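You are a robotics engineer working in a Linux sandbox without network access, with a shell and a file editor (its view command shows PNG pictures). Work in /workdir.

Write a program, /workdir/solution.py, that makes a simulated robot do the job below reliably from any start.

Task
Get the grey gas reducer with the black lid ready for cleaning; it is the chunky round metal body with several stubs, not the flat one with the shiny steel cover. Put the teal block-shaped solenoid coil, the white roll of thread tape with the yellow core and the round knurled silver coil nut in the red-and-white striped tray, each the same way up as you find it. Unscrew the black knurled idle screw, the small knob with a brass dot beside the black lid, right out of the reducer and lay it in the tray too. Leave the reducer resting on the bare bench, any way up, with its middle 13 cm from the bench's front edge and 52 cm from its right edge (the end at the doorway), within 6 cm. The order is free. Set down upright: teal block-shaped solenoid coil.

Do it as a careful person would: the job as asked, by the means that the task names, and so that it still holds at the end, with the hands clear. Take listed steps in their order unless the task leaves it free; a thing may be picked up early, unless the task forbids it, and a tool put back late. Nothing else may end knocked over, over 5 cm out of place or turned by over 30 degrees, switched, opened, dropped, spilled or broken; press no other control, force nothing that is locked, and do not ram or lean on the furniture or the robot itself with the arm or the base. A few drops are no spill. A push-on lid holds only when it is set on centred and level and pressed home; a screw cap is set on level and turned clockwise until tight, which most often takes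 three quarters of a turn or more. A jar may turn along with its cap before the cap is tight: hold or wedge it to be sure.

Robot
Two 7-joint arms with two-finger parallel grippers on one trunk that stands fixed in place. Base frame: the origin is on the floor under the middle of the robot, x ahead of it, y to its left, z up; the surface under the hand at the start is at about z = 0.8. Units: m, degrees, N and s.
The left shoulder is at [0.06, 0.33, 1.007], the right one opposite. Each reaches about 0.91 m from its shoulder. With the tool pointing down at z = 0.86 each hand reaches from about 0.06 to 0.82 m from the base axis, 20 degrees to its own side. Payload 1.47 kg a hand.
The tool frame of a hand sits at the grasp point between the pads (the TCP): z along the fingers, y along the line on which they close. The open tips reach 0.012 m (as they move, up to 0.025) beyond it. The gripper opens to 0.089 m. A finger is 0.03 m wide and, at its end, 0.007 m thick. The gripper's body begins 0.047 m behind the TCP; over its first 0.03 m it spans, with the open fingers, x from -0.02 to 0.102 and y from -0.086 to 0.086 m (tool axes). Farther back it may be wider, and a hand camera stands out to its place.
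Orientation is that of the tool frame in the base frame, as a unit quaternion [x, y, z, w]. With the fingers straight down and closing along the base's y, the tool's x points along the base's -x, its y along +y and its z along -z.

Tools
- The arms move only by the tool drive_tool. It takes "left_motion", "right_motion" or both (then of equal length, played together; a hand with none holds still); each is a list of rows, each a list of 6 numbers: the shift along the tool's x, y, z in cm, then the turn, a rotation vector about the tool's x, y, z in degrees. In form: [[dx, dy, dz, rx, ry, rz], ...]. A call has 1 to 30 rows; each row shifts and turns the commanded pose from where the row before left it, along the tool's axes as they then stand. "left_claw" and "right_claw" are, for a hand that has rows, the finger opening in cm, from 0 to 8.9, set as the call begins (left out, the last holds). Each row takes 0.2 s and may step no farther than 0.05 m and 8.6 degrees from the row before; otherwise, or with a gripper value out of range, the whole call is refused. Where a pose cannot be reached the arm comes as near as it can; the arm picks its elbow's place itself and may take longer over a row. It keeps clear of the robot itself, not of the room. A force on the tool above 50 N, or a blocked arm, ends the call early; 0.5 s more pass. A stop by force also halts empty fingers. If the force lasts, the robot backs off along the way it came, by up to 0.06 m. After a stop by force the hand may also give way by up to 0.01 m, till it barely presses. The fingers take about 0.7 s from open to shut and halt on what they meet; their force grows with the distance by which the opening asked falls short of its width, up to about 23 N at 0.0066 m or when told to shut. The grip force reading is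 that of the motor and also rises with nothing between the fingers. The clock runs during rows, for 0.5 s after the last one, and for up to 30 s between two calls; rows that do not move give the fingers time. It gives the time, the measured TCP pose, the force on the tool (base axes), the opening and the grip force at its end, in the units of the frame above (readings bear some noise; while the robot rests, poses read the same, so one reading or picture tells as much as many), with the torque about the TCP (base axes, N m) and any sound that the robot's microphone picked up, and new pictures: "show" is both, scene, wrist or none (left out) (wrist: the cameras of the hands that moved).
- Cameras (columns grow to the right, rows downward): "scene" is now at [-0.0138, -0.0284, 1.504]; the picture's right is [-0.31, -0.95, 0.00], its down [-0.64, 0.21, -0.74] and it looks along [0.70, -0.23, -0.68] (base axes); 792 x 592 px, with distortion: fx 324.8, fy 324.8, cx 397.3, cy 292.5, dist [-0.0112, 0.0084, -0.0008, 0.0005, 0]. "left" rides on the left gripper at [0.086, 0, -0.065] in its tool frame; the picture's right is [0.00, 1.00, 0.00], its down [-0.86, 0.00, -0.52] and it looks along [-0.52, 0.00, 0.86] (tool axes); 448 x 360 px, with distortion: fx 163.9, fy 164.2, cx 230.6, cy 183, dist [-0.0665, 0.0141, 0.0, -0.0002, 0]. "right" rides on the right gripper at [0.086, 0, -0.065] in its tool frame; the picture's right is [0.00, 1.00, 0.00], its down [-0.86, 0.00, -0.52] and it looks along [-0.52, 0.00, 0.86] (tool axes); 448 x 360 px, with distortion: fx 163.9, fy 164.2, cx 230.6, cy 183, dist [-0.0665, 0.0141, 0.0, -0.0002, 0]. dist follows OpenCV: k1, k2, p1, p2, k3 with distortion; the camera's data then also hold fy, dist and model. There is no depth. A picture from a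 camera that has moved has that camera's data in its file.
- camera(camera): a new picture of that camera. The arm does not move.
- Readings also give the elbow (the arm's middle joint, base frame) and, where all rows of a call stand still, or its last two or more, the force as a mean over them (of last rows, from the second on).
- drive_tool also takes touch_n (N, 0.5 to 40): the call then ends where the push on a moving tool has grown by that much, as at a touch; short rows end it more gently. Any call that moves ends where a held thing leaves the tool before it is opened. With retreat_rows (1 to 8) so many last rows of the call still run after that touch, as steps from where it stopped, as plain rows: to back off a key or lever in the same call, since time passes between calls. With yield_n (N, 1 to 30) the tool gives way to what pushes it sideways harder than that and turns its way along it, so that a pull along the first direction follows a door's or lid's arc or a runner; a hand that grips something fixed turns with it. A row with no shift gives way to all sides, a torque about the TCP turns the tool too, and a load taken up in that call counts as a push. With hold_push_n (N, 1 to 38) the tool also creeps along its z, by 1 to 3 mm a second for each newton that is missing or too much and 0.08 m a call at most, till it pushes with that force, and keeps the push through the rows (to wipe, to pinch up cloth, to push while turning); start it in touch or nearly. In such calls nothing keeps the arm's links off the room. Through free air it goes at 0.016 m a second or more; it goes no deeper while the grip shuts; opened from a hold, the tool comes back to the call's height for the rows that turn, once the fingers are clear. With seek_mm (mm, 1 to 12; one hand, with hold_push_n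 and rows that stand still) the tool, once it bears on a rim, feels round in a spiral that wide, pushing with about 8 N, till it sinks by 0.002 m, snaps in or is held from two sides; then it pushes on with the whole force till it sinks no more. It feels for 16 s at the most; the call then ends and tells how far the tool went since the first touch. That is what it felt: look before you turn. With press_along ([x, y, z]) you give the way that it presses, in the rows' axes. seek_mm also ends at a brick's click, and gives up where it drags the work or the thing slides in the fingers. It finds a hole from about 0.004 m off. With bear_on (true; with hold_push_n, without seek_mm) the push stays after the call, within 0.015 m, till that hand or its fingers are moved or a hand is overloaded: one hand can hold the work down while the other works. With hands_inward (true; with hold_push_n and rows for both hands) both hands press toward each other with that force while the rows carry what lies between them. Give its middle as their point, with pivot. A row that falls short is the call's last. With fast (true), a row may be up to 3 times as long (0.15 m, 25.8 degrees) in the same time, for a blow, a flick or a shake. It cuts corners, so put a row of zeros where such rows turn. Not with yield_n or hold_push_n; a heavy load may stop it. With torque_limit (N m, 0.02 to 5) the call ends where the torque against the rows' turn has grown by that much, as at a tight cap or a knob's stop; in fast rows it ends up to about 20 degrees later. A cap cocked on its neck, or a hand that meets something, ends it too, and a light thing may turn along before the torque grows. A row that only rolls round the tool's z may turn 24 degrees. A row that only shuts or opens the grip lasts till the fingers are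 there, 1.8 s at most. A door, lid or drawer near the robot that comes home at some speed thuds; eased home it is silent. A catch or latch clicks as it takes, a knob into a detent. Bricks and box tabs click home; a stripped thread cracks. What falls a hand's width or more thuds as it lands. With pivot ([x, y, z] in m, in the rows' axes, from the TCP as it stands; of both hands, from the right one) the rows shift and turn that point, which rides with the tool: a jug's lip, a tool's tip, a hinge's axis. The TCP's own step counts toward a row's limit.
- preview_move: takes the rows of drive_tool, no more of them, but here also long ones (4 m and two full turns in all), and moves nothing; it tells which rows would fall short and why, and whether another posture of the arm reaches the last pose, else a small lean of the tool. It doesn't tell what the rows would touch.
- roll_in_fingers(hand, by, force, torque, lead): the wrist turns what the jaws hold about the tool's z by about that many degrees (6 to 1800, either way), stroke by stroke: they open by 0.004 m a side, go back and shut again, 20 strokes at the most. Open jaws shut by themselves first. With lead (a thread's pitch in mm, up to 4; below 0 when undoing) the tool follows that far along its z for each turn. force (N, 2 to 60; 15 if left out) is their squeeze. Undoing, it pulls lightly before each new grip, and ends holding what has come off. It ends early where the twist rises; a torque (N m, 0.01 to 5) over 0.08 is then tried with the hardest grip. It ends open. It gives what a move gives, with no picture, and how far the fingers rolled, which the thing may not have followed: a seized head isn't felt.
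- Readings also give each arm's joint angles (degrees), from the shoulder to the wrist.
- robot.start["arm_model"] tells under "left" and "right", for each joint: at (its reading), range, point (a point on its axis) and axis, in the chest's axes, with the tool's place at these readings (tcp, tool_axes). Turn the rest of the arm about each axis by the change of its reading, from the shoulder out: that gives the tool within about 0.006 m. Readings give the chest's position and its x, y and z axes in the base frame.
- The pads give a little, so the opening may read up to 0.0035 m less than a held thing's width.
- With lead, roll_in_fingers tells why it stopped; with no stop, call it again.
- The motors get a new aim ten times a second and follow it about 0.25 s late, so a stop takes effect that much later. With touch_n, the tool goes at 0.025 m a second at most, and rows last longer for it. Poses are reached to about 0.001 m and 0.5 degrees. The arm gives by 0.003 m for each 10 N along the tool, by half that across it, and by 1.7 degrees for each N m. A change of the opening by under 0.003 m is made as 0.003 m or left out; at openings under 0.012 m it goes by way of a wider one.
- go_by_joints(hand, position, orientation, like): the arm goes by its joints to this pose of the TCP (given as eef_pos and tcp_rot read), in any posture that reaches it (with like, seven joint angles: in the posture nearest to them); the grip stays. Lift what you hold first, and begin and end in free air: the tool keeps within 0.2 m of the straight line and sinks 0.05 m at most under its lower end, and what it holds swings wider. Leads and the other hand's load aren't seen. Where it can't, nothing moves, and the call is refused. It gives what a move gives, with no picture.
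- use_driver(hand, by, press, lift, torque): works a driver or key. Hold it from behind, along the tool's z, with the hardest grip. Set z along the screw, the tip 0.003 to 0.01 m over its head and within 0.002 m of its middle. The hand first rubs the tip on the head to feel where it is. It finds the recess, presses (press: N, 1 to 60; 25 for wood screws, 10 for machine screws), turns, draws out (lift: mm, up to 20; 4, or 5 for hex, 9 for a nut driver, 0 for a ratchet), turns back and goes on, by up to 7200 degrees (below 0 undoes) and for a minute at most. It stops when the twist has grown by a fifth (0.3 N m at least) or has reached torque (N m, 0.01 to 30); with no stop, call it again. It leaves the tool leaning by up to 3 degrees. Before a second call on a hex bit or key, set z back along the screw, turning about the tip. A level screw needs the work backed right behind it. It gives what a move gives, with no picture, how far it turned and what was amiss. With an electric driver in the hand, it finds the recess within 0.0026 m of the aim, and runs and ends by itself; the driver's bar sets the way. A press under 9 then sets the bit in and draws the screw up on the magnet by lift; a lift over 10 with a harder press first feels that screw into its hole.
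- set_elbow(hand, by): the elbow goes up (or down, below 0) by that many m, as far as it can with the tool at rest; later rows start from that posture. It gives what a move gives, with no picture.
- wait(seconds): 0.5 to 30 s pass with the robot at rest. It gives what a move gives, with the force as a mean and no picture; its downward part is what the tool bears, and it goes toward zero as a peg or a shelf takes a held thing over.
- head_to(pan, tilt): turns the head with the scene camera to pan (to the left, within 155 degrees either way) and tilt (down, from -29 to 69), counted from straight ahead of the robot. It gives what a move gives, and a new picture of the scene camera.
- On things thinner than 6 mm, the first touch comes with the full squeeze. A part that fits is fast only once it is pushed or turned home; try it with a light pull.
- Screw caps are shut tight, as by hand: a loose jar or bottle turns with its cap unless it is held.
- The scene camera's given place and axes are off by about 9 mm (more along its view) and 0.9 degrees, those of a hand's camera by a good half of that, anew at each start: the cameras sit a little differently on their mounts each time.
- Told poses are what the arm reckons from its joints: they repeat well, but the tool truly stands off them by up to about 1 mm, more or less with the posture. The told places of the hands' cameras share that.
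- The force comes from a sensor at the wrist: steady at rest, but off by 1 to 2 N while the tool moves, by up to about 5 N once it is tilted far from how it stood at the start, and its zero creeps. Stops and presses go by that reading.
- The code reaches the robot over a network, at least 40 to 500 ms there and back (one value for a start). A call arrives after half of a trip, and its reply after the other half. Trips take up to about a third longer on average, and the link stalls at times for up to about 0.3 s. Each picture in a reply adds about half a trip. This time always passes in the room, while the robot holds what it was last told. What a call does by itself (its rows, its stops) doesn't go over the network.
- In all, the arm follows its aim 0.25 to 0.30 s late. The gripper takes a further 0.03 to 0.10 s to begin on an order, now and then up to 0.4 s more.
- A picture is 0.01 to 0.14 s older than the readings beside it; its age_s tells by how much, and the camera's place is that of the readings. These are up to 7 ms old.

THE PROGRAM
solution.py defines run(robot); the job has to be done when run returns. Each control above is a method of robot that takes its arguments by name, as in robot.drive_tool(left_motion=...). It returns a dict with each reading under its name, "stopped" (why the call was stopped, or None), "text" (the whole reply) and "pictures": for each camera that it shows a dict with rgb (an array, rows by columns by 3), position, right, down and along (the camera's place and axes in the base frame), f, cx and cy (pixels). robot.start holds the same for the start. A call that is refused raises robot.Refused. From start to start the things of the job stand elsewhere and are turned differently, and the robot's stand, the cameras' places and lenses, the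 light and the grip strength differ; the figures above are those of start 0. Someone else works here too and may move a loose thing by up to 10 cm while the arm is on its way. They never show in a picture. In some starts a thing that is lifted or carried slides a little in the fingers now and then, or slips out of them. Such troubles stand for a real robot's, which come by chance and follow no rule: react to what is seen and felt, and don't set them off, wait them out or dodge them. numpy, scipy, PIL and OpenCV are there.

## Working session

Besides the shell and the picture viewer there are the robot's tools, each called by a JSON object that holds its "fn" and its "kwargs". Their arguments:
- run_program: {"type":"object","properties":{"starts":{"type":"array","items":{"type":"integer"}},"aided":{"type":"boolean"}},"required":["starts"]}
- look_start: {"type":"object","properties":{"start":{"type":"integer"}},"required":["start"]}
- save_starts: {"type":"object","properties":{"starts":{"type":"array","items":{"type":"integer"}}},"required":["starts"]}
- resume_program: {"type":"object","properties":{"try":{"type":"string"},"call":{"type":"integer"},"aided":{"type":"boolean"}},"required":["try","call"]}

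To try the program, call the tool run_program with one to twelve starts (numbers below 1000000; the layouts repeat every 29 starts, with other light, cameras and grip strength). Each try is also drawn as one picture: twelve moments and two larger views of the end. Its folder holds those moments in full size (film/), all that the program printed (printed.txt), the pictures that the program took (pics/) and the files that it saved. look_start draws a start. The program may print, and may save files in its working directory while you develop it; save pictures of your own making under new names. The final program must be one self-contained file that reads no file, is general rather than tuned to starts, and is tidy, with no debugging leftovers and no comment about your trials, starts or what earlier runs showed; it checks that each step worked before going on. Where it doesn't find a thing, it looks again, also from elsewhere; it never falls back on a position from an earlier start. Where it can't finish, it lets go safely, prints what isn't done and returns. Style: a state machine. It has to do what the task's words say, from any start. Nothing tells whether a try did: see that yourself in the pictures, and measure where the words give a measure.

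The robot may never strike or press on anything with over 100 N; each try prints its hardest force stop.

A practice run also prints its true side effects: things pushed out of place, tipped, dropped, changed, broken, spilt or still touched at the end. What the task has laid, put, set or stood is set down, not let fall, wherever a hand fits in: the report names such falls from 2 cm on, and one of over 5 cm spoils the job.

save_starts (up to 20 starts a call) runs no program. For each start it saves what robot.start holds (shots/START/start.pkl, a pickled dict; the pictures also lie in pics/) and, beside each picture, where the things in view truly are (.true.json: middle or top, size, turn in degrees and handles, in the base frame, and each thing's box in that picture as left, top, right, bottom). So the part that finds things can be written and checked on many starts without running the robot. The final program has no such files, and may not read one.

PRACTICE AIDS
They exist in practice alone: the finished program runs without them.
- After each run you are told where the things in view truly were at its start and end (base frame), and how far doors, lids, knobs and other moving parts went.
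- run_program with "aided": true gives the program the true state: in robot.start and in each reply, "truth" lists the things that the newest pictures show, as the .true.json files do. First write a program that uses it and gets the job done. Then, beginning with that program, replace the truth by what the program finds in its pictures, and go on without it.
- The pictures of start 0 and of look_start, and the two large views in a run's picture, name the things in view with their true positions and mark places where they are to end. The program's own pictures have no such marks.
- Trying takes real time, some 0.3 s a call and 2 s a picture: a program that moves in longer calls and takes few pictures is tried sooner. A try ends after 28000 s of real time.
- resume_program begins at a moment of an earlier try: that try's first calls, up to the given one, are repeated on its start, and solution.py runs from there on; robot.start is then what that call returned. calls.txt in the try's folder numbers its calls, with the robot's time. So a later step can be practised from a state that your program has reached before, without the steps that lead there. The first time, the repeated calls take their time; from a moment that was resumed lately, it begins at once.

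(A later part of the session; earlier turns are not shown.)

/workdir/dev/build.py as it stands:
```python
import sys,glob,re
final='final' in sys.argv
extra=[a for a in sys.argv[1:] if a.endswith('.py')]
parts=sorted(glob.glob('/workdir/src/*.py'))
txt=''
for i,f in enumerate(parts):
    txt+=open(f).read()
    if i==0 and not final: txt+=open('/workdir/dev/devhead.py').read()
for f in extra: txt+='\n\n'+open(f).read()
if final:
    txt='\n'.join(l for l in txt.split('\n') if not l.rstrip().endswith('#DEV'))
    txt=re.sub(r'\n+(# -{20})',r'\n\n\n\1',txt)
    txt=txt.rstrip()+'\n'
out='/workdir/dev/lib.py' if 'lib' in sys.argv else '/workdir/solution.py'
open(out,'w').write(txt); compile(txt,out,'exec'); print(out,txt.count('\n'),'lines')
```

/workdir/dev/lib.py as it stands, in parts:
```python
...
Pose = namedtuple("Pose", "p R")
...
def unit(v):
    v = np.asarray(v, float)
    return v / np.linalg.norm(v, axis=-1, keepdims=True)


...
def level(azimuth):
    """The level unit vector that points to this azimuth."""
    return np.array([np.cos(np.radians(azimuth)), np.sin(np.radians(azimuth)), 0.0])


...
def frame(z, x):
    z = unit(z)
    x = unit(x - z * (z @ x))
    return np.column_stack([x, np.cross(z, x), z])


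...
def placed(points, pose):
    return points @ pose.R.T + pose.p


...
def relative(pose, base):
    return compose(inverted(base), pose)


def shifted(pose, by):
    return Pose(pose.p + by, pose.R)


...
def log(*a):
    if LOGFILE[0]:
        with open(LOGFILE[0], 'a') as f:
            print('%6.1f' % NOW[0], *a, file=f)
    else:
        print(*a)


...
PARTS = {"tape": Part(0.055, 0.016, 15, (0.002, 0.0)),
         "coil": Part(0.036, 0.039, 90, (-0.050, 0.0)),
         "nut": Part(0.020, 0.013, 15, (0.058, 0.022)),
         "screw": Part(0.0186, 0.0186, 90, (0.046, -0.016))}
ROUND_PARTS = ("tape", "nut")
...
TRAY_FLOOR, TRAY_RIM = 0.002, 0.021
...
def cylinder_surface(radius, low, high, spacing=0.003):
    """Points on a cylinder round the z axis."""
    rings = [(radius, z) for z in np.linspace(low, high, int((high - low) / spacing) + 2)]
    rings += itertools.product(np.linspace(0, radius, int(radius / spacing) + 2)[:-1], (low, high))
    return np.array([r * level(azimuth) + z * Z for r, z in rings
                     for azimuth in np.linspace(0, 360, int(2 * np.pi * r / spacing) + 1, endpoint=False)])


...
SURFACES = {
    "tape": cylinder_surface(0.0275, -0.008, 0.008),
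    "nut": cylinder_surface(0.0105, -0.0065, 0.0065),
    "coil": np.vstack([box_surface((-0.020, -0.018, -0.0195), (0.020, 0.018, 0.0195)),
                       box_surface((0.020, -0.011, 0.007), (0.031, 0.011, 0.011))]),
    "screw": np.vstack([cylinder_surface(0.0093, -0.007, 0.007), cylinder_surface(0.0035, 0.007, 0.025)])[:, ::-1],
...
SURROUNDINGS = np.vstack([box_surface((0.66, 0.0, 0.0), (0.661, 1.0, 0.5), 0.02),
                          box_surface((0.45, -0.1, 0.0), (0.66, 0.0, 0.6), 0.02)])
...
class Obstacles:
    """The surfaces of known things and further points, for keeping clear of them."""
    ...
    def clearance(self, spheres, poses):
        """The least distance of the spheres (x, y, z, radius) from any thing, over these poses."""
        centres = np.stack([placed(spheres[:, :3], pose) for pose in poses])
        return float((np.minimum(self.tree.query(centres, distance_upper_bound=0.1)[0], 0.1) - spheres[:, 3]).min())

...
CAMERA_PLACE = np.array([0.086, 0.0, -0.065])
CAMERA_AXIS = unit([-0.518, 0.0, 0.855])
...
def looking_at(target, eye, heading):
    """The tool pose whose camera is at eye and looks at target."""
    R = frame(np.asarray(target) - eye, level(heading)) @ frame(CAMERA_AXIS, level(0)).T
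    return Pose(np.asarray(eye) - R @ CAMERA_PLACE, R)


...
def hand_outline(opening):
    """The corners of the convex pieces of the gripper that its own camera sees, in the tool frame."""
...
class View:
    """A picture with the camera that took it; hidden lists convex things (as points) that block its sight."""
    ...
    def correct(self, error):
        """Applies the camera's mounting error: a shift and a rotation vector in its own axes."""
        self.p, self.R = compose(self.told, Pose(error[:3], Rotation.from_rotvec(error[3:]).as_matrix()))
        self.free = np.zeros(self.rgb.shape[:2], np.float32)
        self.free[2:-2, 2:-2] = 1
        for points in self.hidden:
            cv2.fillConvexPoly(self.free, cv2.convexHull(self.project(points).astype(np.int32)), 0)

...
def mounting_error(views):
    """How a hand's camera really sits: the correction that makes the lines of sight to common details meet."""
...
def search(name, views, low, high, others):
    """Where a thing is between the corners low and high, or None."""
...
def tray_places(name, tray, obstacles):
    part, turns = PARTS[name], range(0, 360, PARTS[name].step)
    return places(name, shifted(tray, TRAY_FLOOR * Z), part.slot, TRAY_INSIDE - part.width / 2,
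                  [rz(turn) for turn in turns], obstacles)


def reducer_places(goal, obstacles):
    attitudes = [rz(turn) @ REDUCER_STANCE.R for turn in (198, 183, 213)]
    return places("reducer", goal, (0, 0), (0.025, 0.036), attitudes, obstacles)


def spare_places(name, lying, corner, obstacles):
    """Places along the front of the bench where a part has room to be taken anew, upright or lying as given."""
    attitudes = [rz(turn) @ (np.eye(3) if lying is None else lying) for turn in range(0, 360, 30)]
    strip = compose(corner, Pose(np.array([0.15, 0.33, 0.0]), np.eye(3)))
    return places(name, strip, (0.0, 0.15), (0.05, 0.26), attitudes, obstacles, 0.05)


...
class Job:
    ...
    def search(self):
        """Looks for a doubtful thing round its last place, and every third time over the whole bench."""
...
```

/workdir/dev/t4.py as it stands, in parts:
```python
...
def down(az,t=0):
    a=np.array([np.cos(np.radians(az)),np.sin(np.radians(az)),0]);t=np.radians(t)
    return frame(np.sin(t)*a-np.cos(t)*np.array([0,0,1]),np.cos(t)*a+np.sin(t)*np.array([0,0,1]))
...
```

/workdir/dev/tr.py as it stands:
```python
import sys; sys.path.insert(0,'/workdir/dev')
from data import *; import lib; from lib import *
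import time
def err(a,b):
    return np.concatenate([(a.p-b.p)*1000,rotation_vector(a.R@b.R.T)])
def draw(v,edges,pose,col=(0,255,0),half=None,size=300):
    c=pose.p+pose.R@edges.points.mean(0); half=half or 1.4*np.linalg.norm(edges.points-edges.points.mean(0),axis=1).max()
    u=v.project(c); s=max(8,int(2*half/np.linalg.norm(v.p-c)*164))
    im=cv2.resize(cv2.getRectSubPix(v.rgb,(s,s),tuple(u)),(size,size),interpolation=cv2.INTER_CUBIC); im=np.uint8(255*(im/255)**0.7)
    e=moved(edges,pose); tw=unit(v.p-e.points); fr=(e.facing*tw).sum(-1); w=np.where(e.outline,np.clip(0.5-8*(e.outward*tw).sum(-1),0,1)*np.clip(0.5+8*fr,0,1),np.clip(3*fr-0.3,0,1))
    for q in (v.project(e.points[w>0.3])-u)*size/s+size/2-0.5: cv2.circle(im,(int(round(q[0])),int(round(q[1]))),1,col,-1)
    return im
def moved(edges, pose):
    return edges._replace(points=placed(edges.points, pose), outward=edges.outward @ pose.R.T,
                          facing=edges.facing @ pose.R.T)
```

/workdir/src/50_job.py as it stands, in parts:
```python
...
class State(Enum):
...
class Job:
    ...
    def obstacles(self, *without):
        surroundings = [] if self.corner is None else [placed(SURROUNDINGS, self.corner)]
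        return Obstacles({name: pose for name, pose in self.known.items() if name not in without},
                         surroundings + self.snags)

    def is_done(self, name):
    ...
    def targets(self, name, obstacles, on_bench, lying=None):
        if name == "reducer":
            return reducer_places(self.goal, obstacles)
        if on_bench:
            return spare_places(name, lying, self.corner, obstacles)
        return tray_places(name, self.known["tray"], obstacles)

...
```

```bash
cd /workdir; cat dev/devhead.py; cat dev/data.py; cat dev/t38.py; tail -15 dev/t38.out; grep -n "#DEV" src/*.py | cut -c1-170; cat dev/f.sh; cat runs/039_start115/pics/375_right.json; nproc
```

```text
import pickle as _pickle
import sys as _sys
TRUTH = {}
NOW = [0.0]
LAST = [None]
LOGFILE = [None]
NAMES = {'teal solenoid coil': 'coil', 'thread tape spool': 'tape', 'knurled coil nut': 'nut', 'striped card tray': 'tray',
         'black-lidded gas reducer': 'reducer', 'black knurled idle screw': 'screw'}
np.set_printoptions(suppress=True, linewidth=200)


def log(*a):
    if LOGFILE[0]:
        with open(LOGFILE[0], 'a') as f:
            print('%6.1f' % NOW[0], *a, file=f)
    else:
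        print(*a)


def dev_reply(r):
    NOW[0] = r.get('time_s', NOW[0])
    if 'time_s' in r:
        LAST[0] = r
    if r.get('sound'):
        log('SOUND', r['sound'])
    for t in r.get('truth', []) or []:
        if 'centre' in t and 'yaw' in t and 'bolt' not in t['name']:
            n = NAMES.get(t['name'], t['name'])
            old = TRUTH.get(n)
            if old is not None and not (n in ('screw', 'reducer') and np.linalg.norm(np.subtract(old['centre'], t['centre'])) < 0.006) and (np.linalg.norm(np.subtract(old['centre'], t['centre'])) > 0.004 or abs(wrap(old['yaw'] - t['yaw'])) > 5 or abs(old['tilt'] - t['tilt']) > 4):
                log('   ~', n, old['centre'], old['yaw'], old['tilt'], '->', t['centre'], t['yaw'], t['tilt'])
            TRUTH[n] = t


class Spy:
    def __init__(self, robot, quiet=False):
        self._r = robot
        self.n = 0
        LOGFILE[0] = None if quiet else 'log.txt'
        dev_reply(robot.start)

    def __getattr__(self, k):
        return getattr(self._r, k)

    def camera(self, **k):
        r = self._r.camera(**k)
        self.n += 1
        dev_reply(r)
        f, chain, job = _sys._getframe(1), [], None
        while f is not None and f.f_code.co_name != 'run':
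            chain.append(f.f_code.co_name)
            f = f.f_back
        job = f.f_locals.get('self') if f is not None else None
        h = k['camera']
        rec = dict(cam=h, chain=chain, task=getattr(job, 'task', None), time=NOW[0], truth=dict(TRUTH),
                   seen=[NAMES.get(t['name'], t['name']) for t in r.get('truth', []) or []],
                   pic={a: b for a, b in r['pictures'][h].items()}, reading={a: b for a, b in LAST[0].items() if a.startswith(h)})
        rec['pic']['rgb'] = None
        rec['png'] = cv2.imencode('.png', np.ascontiguousarray(r['pictures'][h]['rgb']))[1].tobytes()
        with open('views.pkl', 'ab') as out:
            _pickle.dump(rec, out)
        return r



def tpose(name, t):
    c = np.array(t['centre'], float)
    if name == 'tray':
        return Pose(np.append(c[:2], 0.8), rz(wrap(t['yaw'] - 90, 180) + 90))
    if name == 'reducer':
        return Pose(c, rz(t['yaw']) @ turn_about((1, 0, 0), -t['tilt']))
    if name == 'coil' and t['tilt'] < 10:
        yaw = t['yaw'] - 90
        c[2] = np.mean(t['foot_top_z'])
        return Pose(c - 0.0055 * level(yaw), rz(yaw))
    if name in ('tape', 'nut'):
        c[2] = np.mean(t['foot_top_z'])
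    return Pose(c, np.eye(3))


def versus(name, pose):
    t = TRUTH.get(name)
    if t is None:
        return 'at %s yaw %.0f tilt %.0f' % (pose.p.round(3), azimuth_of(pose.R[:, 0]), tilt_of(pose.R))
    T = tpose(name, t)
    p = placed(0.009 * X, pose) if name == 'screw' else pose.p
    e = (p - T.p) * 1000
    return '%serr %s yaw %.1f tilt %.0f/%d' % ('BAD ' if np.linalg.norm(e) > 4.5 else '', e.round(1), 0 if name in ('tape', 'nut', 'screw') else wrap(azimuth_of(pose.R[:, 0]) - azimuth_of(T.R[:, 0])), tilt_of(pose.R), t['tilt'])


def dev_seen(name, best, notes, n):
    rival = max([q for q in notes if q[0] and (best is None or np.linalg.norm(q[3].p - best.p) > 0.012)], key=lambda q: q[1], default=None)
    rival = 'rival %.2f/%.0f at %s' % (rival[1], rival[2], rival[3].p.round(3)) if rival else ''
    if best is None:
        log('   missed', name, n, 'views', rival, 'truth', TRUTH.get(name, {}).get('centre'))
    else:
        q = next(q for q in notes if q[3] is best)
        log('   saw', name, n, 'views %.2f/%.0f' % (q[1], q[2]), versus(name, best), rival)


def dev_carry(job, way):
    pass
import pickle,cv2,numpy as np,glob,re
def load(run):
    out=[]
    with open(f'/workdir/runs/{run}/views.pkl','rb') as h:
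        while True:
            try: r=pickle.load(h)
            except EOFError: break
            r['pic']['rgb']=cv2.imdecode(np.frombuffer(r['png'],np.uint8),1); r['run']=run; r['i']=len(out); out.append(r)
    return out
def runs(pat=''):
    return sorted(f.split('/')[-2] for f in glob.glob(f'/workdir/runs/{pat}*/views.pkl'))
def sheet(ims,cols=4,out='/workdir/dev/m.png',labels=None,sc=1):
    ims=[cv2.resize(np.ascontiguousarray(i[...,::-1]) if i.ndim==3 else cv2.cvtColor(i,cv2.COLOR_GRAY2BGR),None,fx=sc,fy=sc,interpolation=cv2.INTER_CUBIC) for i in ims]
    h=max(i.shape[0] for i in ims); w=max(i.shape[1] for i in ims)
    ims=[cv2.copyMakeBorder(i,0,h-i.shape[0],0,w-i.shape[1],0) for i in ims]
    if labels:
        for i,l in zip(ims,labels): cv2.putText(i,l,(3,12),0,0.42,(0,255,0),1)
    while len(ims)%cols: ims.append(np.zeros_like(ims[0]))
    cv2.imwrite(out,np.vstack([np.hstack(ims[i:i+cols]) for i in range(0,len(ims),cols)]))
def show(recs,cols=4,sc=1):
    sheet([r['pic']['rgb'] for r in recs],cols,labels=[f"{r['run']} {r['i']} {r['chain'][-1]} {r['task']}" for r in recs],sc=sc)
import os
def views(run,recalib=False):
    import lib
    recs=load(run); f=f'/workdir/runs/{run}/calib.pkl'
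    for r in recs:
        h=r['cam']; rd=r['reading']
        r['pose']=lib.Pose(np.array(rd[h+'_eef_pos']),lib.Rotation.from_quat(rd[h+'_tcp_rot']).as_matrix())
        r['v']=lib.View(r['pic'],[lib.placed(p,r['pose']) for p in lib.hand_outline(rd[h+'_opening'])])
    if os.path.exists(f) and not recalib: err=pickle.load(open(f,'rb'))
    else:
        err={}
        for h in ('right','left'):
            vs=[r['v'] for r in recs if r['cam']==h][:8]
            if len(vs)>=6: err[h]=lib.mounting_error(vs)
        pickle.dump(err,open(f,'wb'))
    for r in recs: r['v'].correct(err.get(r['cam'],np.zeros(6)))
    return recs
from tr import *
import lib_old
from multiprocessing import Pool
import itertools
for L in (lib,lib_old):
    L.log=lambda *a:None; L.dev_seen=lambda *a:None
def tp(name,t):
    return lib.tpose(name,t)
def one(run):
    try: recs=views(run)
    except Exception as e: return run+' '+repr(e)
    out=[]
    groups=[list(g) for k,g in itertools.groupby(recs,key=lambda r:(tuple(r['chain']),r['task']))]
    for gi,g in enumerate(groups):
        ch=g[0]['chain']
        if 'survey' in ch and gi==0: g=g[:8]; names=['tray','reducer','tape','coil','nut']; area=WORK_AREA
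        elif 'search' in ch and 'overview' not in ch:
            names=[g[0]['task']]; g=g[:3 if 'look_at_reducer' in ch else 4]; area=None
            if 'look_at_reducer' in ch: names=['reducer']
        else: continue
        truth=g[-1]['truth']
        for n in names:
            if n not in truth or len(g)<2: continue
            T=tp(n,truth[n]); A=area or (T.p[:2]-.2,T.p[:2]+.2)
            others={k:tp(k,truth[k]) for k in ('tray','reducer','tape','coil','nut') if k!=n and k in truth and (area is None or names.index(k)<names.index(n))}
            e=[]
            for L in (lib,):
                p=L.search(n,[r['v'] for r in g],*A,others)
                e.append(None if p is None else round(1000*np.linalg.norm((p.p-T.p)[:2])))
            if e[0] is None or e[0]>(12 if n in('screw','coil') else 5):
                p=lib_old.search(n,[r['v'] for r in g],*A,others)
                out.append('%s@%d/%d:%s old %s'%(n,g[-1]['time'],len(g),e[0],None if p is None else round(1000*np.linalg.norm((p.p-T.p)[:2]))))
            else: out.append('.')
    return run+' '+' '.join(out)
if __name__=='__main__':
    with Pool(int(sys.argv[1])) as P:
        for l in P.imap(one,sum((runs(a) for a in sys.argv[2:]),[])): print(l,flush=True)
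024_start21 . . . . . . . . . nut@337/4:None old None
024_start22 . . . . . . . coil@186/4:None old None . . .
024_start23 . . . . . . . . nut@261/4:None old None
024_start24 . . . . . . . .
024_start25 . . . . . . . . .
023_start19 . . . . . . coil@158/4:None old None nut@261/4:None old None . nut@848/4:227 old 227
023_start20 . . . . . . . . . . .
023_start21 . . . . . . . . . . .
023_start22 . . . . . . . . . . . .
023_start23 . . . . . . . . . . . nut@378/4:None old None nut@435/4:199 old 199 nut@478/4:140 old 140
023_start24 . . . . . . . . . . . . .
022_start10 . . . . .
022_start15 . . . . . .
022_start18 . . . . . . . .
022_start8 . . . . . . . .
src/10_arm.py:45:        dev_reply(self.reading)  #DEV
src/10_arm.py:183:        log('   go', self.name, poses[-1].p.round(3), 'err %.1f mm %.1f deg' % (distance * 1000, angle), self.joints.round().astype(int), stopped or (se
src/10_arm.py:248:        log('   jump', self.joints.round(), joints.round(), gap(self.pose, goal)) if abs(self.joints - joints).max() > 25 or gap(self.pose, goal)[0] > 0
src/10_arm.py:259:        log('   unwind', self.joints.round())  #DEV
src/10_arm.py:263:            log('   unwind by rising')  #DEV
src/20_view.py:98:    log('   calib', (abs(misses(x)) < 0.7).sum(), len(misses(x)), (x * scale * [1000, 1000, 1000, 57.3, 57.3, 57.3]).round(2))  #DEV
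src/35_looks.py:90:    notes = []  #DEV
src/35_looks.py:97:        notes.append((-0.008 < foot_of(name, pose) - BENCH_Z < 0.03 and solids.clearance(np.zeros((1, 4)), [pose]) > 0.009, score, shown, pose))  #DEV
src/35_looks.py:102:    dev_seen(name, best, notes, len(views))  #DEV
src/35_looks.py:132:    log('   shows', agreement(edges, [pose], [view], spread).round(2))  #DEV
src/35_looks.py:154:    log('   corner', corners[np.argmax(scores)].round(3), round(azimuth_of(inward), 1), round(score, 2), scores.max().round(2))  #DEV
src/50_job.py:52:            log(state.name, self.task or '')  #DEV
src/50_job.py:56:                log('SETBACK', setback)  #DEV
src/50_job.py:168:                log('   no way to viewpoint', side)  #DEV
src/50_job.py:219:        log('   POSTPONE', self.task)  #DEV
src/50_job.py:257:                log('   plan', grasp.arm.name, grasp.pose.p.round(3), 'heading', round(heading_of(grasp.pose.R)), 'lean', round(180 - tilt_of(grasp.pose
src/50_job.py:291:            log('   early', (gap(arm.pose, tool)[0] * 1000).round(1), arm.force)  #DEV
src/50_job.py:298:        log('   width', found, arm.force)  #DEV
src/50_job.py:320:            log('   sunk', (1000 * (arm.pose.p[2] - BENCH_Z - drum_grip(REDUCER_STANCE).p[2])).round(1), arm.force)  #DEV
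src/50_job.py:347:        grip = arm.pose  #DEV
src/50_job.py:350:            if stroke % 8 == 0: log('   stroke', stroke, arm.opening, ((arm.pose.p - grip.p) @ grip.R * 1000).round(1), gap(arm.pose, grip)[1].round(1),
src/50_job.py:375:            log('   pull', self.strokes, pulled, ((arm.force - rest) @ arm.pose.R).round(1), arm.opening, TRUTH.get('reducer', {}).get('tilt'))  #DEV
src/50_job.py:394:        log('   short', (gap(arm.pose, grip)[0] * 1000).round(1), gap(arm.pose, grip)[1].round(1), arm.force, arm.joints)  #DEV
src/50_job.py:398:        log('   width', width, arm.force)  #DEV
src/50_job.py:415:        log('   carry', 'bench' * on_bench, 'foot %.3f' % placed(hold.load, way[-1])[:, 2].min(), 'heading', round(heading_of(self.release.R)), 'slot', 
src/50_job.py:416:        dev_carry(self, way)  #DEV
src/50_job.py:431:        log('   down', touched, ((arm.pose.p - self.release.p) * 1000).round(1), arm.force, arm.opening)  #DEV
src/50_job.py:446:        log('   recover', arm.pose.p, arm.opening, arm.force, self.link.reading['stopped'])  #DEV
src/50_job.py:478:    robot = Spy(robot)  #DEV
#!/bin/bash
# f.sh RUN [from-regex] [lines]
grep -vE 'CHOOSE|SEARCH|RECOVER|APPROACH_|PICK_|SET_DOWN|CARRY|  go |stroke|pull|shows|recover|unwind|INSPECT|UNSCREW|GRIP_' /workdir/runs/$1/log.txt | awk "/${2:-.}/{p=1} p" | sed 's/\(saw.*\) rival.*/\1/; s/  */ /g' | cut -c1-140 | head -${3:-60}
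{"position": [0.4132, -0.1964, 0.975], "right": [-0.9893, -0.1456, -0.0063], "down": [-0.1172, 0.7692, 0.6281], "along": [-0.0865, 0.6221, -0.7781], "f": 163.9, "cx": 230.6, "cy": 183.0, "fy": 164.2, "dist": [-0.0665, 0.0141, 0.0, -0.0002, 0], "model": "radial", "age_s": 0.046}2
```

```bash
cd /workdir; python3 dev/build.py lib; cat dev/tr.py; cat > dev/t39.py <<'EOF'
import sys, json, glob, os, cv2, numpy as np
sys.path.insert(0,'/workdir/dev')
import lib
from lib import *
run='039_start115'
def view(n, opening=0.089, load=None):
    pic=json.load(open(f'/workdir/runs/{run}/pics/{n:03d}_right.json'))
    pic['rgb']=cv2.imread(f'/workdir/runs/{run}/pics/{n:03d}_right.png')[...,::-1]
    Rc=np.column_stack([pic['right'],pic['down'],pic['along']])
    Rt=Rc@np.column_stack([[0,1,0],[-0.855,0,-0.518],[-0.518,0,0.855]]).T
    tool=Pose(np.array(pic['position'])-Rt@CAMERA_PLACE,Rt)
    pieces=hand_outline(opening)+([] if load is None else [load])
    return View(pic,[placed(p,tool) for p in pieces])
first=[view(n) for n in (4,6,9,11,14,16,18,21)]
err=mounting_error(first)
load=SURFACES['tape']+[0,0,0.013]
def vs(ns):
    out=[view(n,0.055,load) for n in ns]
    for v in out: v.correct(err)
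    return out
tray=search('tray',vs((356,358,360,362)),np.array([.2,-.3]),np.array([.6,.1]),{}); print(tray.p)
for name,ns in (('coil',(365,367,369,372)),('nut',(375,377,379,381)),('screw',(384,387,389,391)),('coil',(394,396,398,400))):
    p=search(name,vs(ns),np.array([.2,-.3]),np.array([.6,.1]),{'tray':tray})
    print(name, None if p is None else relative(p,tray).p.round(3))
EOF
python3 dev/t39.py
```

```text
/workdir/dev/lib.py 1651 lines
import sys; sys.path.insert(0,'/workdir/dev')
from data import *; import lib; from lib import *
import time
def err(a,b):
    return np.concatenate([(a.p-b.p)*1000,rotation_vector(a.R@b.R.T)])
def draw(v,edges,pose,col=(0,255,0),half=None,size=300):
    c=pose.p+pose.R@edges.points.mean(0); half=half or 1.4*np.linalg.norm(edges.points-edges.points.mean(0),axis=1).max()
    u=v.project(c); s=max(8,int(2*half/np.linalg.norm(v.p-c)*164))
    im=cv2.resize(cv2.getRectSubPix(v.rgb,(s,s),tuple(u)),(size,size),interpolation=cv2.INTER_CUBIC); im=np.uint8(255*(im/255)**0.7)
    e=moved(edges,pose); tw=unit(v.p-e.points); fr=(e.facing*tw).sum(-1); w=np.where(e.outline,np.clip(0.5-8*(e.outward*tw).sum(-1),0,1)*np.clip(0.5+8*fr,0,1),np.clip(3*fr-0.3,0,1))
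    for q in (v.project(e.points[w>0.3])-u)*size/s+size/2-0.5: cv2.circle(im,(int(round(q[0])),int(round(q[1]))),1,col,-1)
    return im
def moved(edges, pose):
    return edges._replace(points=placed(edges.points, pose), outward=edges.outward @ pose.R.T,
                          facing=edges.facing @ pose.R.T)


   calib 768 1226 [-1.07  1.45 -6.11  0.49  0.05  0.6 ]
   saw tray 4 views 0.64/170 at [ 0.412 -0.12   0.8  ] yaw -90 tilt 0 rival 0.38/103 at [ 0.369 -0.078  0.802]
[ 0.412334 -0.119782  0.8     ]
   missed coil 4 views rival 0.39/26 at [ 0.412 -0.171  0.827] truth None
coil None
   saw nut 4 views 0.81/126 at [ 0.396 -0.069  0.811] yaw 0 tilt 0 rival 0.43/51 at [ 0.412 -0.168  0.801]
nut [0.051 0.017 0.011]
   saw screw 4 views 0.75/124 at [ 0.435 -0.083  0.813] yaw 179 tilt 0 rival 0.55/82 at [ 0.399 -0.078  0.813]
screw [ 0.037 -0.023  0.013]
   saw coil 4 views 0.49/52 at [ 0.411 -0.17   0.827] yaw 72 tilt 91 rival 0.34/25 at [ 0.401 -0.17   0.837]
coil [-0.051  0.001  0.027]
```

```bash
cd /workdir; cp -r src old/src_039; python3 - <<'EOF'
import sys
sys.path.insert(0,'dev'); from sub import sub
sub('10', '''CAMERA_AXIS = unit([-0.518, 0.0, 0.855])
''', '''CAMERA_AXIS = unit([-0.518, 0.0, 0.855])
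PAST_THE_LOAD = unit([-0.27, 0.0, 0.96])  # a line of sight that a held part does not block
''')
sub('10', '''def looking_at(target, eye, heading):
    """The tool pose whose camera is at eye and looks at target."""
    R = frame(np.asarray(target) - eye, level(heading)) @ frame(CAMERA_AXIS, level(0)).T
''', '''def looking_at(target, eye, heading, sight=CAMERA_AXIS):
    """The tool pose whose camera is at eye and has the target on this line of sight."""
    R = frame(np.asarray(target) - eye, level(heading)) @ frame(sight, level(0)).T
''')
sub('50', '''            poses = (looking_at(point, eye, heading) for eye in eyes)
''', '''            poses = (looking_at(point, eye, heading, PAST_THE_LOAD if self.hold else CAMERA_AXIS) for eye in eyes)
''')
sub('40', '''    """Free poses for a thing on the level of ground, within limits of it and near wanted; each with a cost."""
''', '''    """Poses on the level of ground, within limits of it and near wanted, into which a thing can be lowered; each with
    a cost."""
''')
sub('40', '''        rooms = [obstacles.clearance(body, [pose]) for pose in (poses[:1] if name in ROUND_PARTS else poses)]
''', '''        rooms = [obstacles.clearance(body, [shifted(pose, rise * Z) for rise in (0.0, 0.013, 0.026)])
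                 for pose in (poses[:1] if name in ROUND_PARTS else poses)]
''')
sub('05', '''# What the hands keep away from''', '''TAPE_SHAFT = cylinder_surface(0.030, TRAY_FLOOR, 0.04) + (*PARTS["tape"].slot, 0)  # its way down into the tray
# What the hands keep away from''')
sub('50', '''    def obstacles(self, *without):
        surroundings = [] if self.corner is None else [placed(SURROUNDINGS, self.corner)]
        return Obstacles({name: pose for name, pose in self.known.items() if name not in without},
                         surroundings + self.snags)
''', '''    def obstacles(self, without=None, reserved=()):
        surroundings = [] if self.corner is None else [placed(SURROUNDINGS, self.corner)]
        return Obstacles({name: pose for name, pose in self.known.items() if name != without},
                         [*surroundings, *self.snags, *reserved])
''')
sub('50', '''    def targets(self, name, obstacles, on_bench, lying=None):
        if name == "reducer":
            return reducer_places(self.goal, obstacles)
        if on_bench:
            return spare_places(name, lying, self.corner, obstacles)
        return tray_places(name, self.known["tray"], obstacles)
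''', '''    def targets(self, name, on_bench, lying=None):
        """Where a thing may be set down. In the tray, room is left for the tape, which needs the most."""
        if name == "reducer":
            return reducer_places(self.goal, self.obstacles(name))
        if on_bench:
            return spare_places(name, lying, self.corner, self.obstacles(name))
        tray = self.known["tray"]
        reserved = [] if name == "tape" or self.is_done("tape") else [placed(TAPE_SHAFT, tray)]
        return tray_places(name, tray, self.obstacles(name, reserved))
''')
sub('50', '''self.targets(name, obstacles, on_bench, pose.R if loose else None)''', '''self.targets(name, on_bench, pose.R if loose else None)''')
sub('50', '''self.targets(hold.name, obstacles, on_bench, hold.lying)''', '''self.targets(hold.name, on_bench, hold.lying)''')
EOF
grep -n "obstacles(" src/50_job.py | cut -c1-150
cat > dev/e27.py <<'EOF'
# tape last; the first set-down of every part counts as blocked
_init = Job.__init__
def _i(self, robot):
    _init(self, robot)
    self.postponed['tape'] = 1
Job.__init__ = _i
_sd = Job.set_down
def _set_down(self):
    name = self.hold.name
    if name == 'tape' and not self.counts['forced']:
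        self.counts['forced'] += 1
        log('   FORCED LOOK')
        self.doubtful |= {"tray"} | {part for part in PARTS if self.is_done(part)}
        return State.CHOOSE
    return _sd(self)
Job.set_down = _set_down
EOF
python3 dev/build.py dev/e27.py
```

```text
72:    def obstacles(self, without=None, reserved=()):
109:            self.arm.park(self.obstacles())
114:        self.arm.travel(goal, self.obstacles(), opening, self.hold.load if self.hold else None)
154:        arm, views, obstacles = self.arm, [], self.obstacles()
246:            return reducer_places(self.goal, self.obstacles(name))
248:            return spare_places(name, lying, self.corner, self.obstacles(name))
251:        return tray_places(name, tray, self.obstacles(name, reserved))
255:        pose, obstacles = self.known[name], self.obstacles(name)
408:        arm, hold, obstacles = self.arm, self.hold, self.obstacles()
476:        self.arm.park(self.obstacles())
/workdir/solution.py 1676 lines
```

{"fn": "run_program", "kwargs": {"starts": [115,3,12,20], "aided": true}}

```text
start 115: the program ran to its end; ended at 807 s after 359 calls; force stops 0; side effects: none; picture: runs/040_start115/film.png
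truly, at the start (base frame, m): teal solenoid coil middle [0.595, -0.052, 0.825], turned -125.0 degrees; striped card tray top [0.41, -0.12, 0.802], turned -90.0 degrees; thread tape spool middle [0.582, 0.117, 0.813], turned -180.0 degrees; knurled coil nut middle [0.655, -0.11, 0.811], turned -90.0 degrees; black-lidded gas reducer middle [0.733, 0.032, 0.857], turned 168.0 degrees; bench front strip top [0.41, 0.23, 0.8], turned -90.0 degrees; striped card tray middle [0.41, -0.12, 0.81], turned -90.0 degrees; hex key middle [0.575, -0.181, 0.807], turned -88.0 degrees; black knurled idle screw middle [0.657, 0.019, 0.912], turned 168.0 degrees; green screwdriver middle [0.612, -0.266, 0.817], turned -107.0 degrees
truly, at the end (base frame, m): teal solenoid coil middle [0.411, -0.179, 0.824], turned 0.0 degrees; striped card tray top [0.41, -0.12, 0.802], turned -90.0 degrees; thread tape spool middle [0.412, -0.117, 0.812], turned -135.0 degrees; knurled coil nut middle [0.398, -0.061, 0.81], turned -90.0 degrees; black-lidded gas reducer middle [0.413, 0.122, 0.852], turned -178.0 degrees; bench front strip top [0.41, 0.23, 0.8], turned -90.0 degrees; cotton waste wad middle [0.622, 0.708, 0.82]
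truly, parts that move: pliers jaw turns from 0 (shut) to 32 (open) degrees: 0 at the start, 0 to 0 on the way, 0 at the end

start 3: the program ran to its end; ended at 728 s after 373 calls; force stops 0; side effects: none; picture: runs/040_start3/film.png
truly, at the start (base frame, m): teal solenoid coil middle [0.645, -0.052, 0.825], turned -125.0 degrees; striped card tray top [0.46, -0.12, 0.802], turned -90.0 degrees; thread tape spool middle [0.627, 0.063, 0.813], turned 78.0 degrees; knurled coil nut middle [0.705, -0.11, 0.811], turned -90.0 degrees; black-lidded gas reducer middle [0.783, 0.032, 0.857], turned 168.0 degrees; bench front strip top [0.46, 0.23, 0.8], turned -90.0 degrees; striped card tray middle [0.46, -0.12, 0.81], turned -90.0 degrees; hex key middle [0.625, -0.181, 0.807], turned -88.0 degrees; black knurled idle screw middle [0.707, 0.019, 0.912], turned 168.0 degrees
truly, at the end (base frame, m): teal solenoid coil middle [0.462, -0.181, 0.824], turned 0.0 degrees; striped card tray top [0.46, -0.12, 0.802], turned -90.0 degrees; thread tape spool middle [0.462, -0.118, 0.812], turned 160.0 degrees; knurled coil nut middle [0.445, -0.071, 0.81], turned 60.0 degrees; black-lidded gas reducer middle [0.46, 0.121, 0.852], turned -177.0 degrees; bench front strip top [0.46, 0.23, 0.8], turned -90.0 degrees; cotton waste wad middle [0.672, 0.708, 0.82]
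truly, parts that move: pliers jaw turns from 0 (shut) to 32 (open) degrees: 0 at the start, 0 to 0 on the way, 0 at the end

start 12: the program ran to its end; ended at 858 s after 366 calls; force stops 0; side effects: none; picture: runs/040_start12/film.png
truly, at the start (base frame, m): teal solenoid coil middle [0.595, -0.052, 0.825], turned -125.0 degrees; striped card tray top [0.41, -0.12, 0.802], turned -90.0 degrees; thread tape spool middle [0.569, 0.051, 0.813], turned -171.0 degrees; knurled coil nut middle [0.655, -0.11, 0.811], turned -90.0 degrees; black-lidded gas reducer middle [0.733, 0.032, 0.857], turned 168.0 degrees; bench front strip top [0.41, 0.23, 0.8], turned -90.0 degrees; black knurled idle screw middle [0.657, 0.019, 0.912], turned 168.0 degrees; striped card tray middle [0.41, -0.12, 0.81], turned -90.0 degrees; hex key middle [0.575, -0.181, 0.807], turned -88.0 degrees
truly, at the end (base frame, m): teal solenoid coil middle [0.412, -0.177, 0.824], turned 0.0 degrees; striped card tray top [0.41, -0.12, 0.802], turned -90.0 degrees; thread tape spool middle [0.411, -0.117, 0.812], turned -57.0 degrees; knurled coil nut middle [0.393, -0.068, 0.81], turned 180.0 degrees; black-lidded gas reducer middle [0.448, 0.117, 0.852], turned 142.0 degrees; bench front strip top [0.41, 0.23, 0.8], turned -90.0 degrees; cotton waste wad middle [0.622, 0.708, 0.82]
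truly, parts that move: pliers jaw turns from 0 (shut) to 32 (open) degrees: 0 at the start, 0 to 0 on the way, 0 at the end

start 20: the program ran to its end; ended at 717 s after 361 calls; force stops 0; side effects: none; picture: runs/040_start20/film.png
truly, at the start (base frame, m): teal solenoid coil middle [0.595, -0.002, 0.825], turned -125.0 degrees; striped card tray top [0.41, -0.07, 0.802], turned -90.0 degrees; thread tape spool middle [0.579, 0.087, 0.813], turned 108.0 degrees; knurled coil nut middle [0.655, -0.06, 0.811], turned -90.0 degrees; black-lidded gas reducer middle [0.733, 0.083, 0.857], turned 168.0 degrees; bench front strip top [0.41, 0.28, 0.8], turned -90.0 degrees; striped card tray middle [0.41, -0.07, 0.81], turned -90.0 degrees; black knurled idle screw middle [0.657, 0.07, 0.912], turned 168.0 degrees; hex key middle [0.575, -0.131, 0.807], turned -88.0 degrees
truly, at the end (base frame, m): teal solenoid coil middle [0.414, -0.12, 0.824], turned 90.0 degrees; striped card tray top [0.41, -0.07, 0.802], turned -90.0 degrees; thread tape spool middle [0.413, -0.067, 0.812], turned -163.0 degrees; knurled coil nut middle [0.396, -0.016, 0.81], turned 0.0 degrees; black-lidded gas reducer middle [0.439, 0.173, 0.852], turned 148.0 degrees; bench front strip top [0.41, 0.28, 0.8], turned -90.0 degrees; cotton waste wad middle [0.622, 0.758, 0.82]; floral cloth middle [0.718, 0.428, 0.804], its own corners [[0.534, 0.634, 0.801], [0.549, 0.22, 0.801], [0.893, 0.22, 0.801], [0.877, 0.644, 0.801]], 84% lying open
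truly, parts that move: pliers jaw turns from 0 (shut) to 32 (open) degrees: 0 at the start, 0 to 0 on the way, 0 at the end
```

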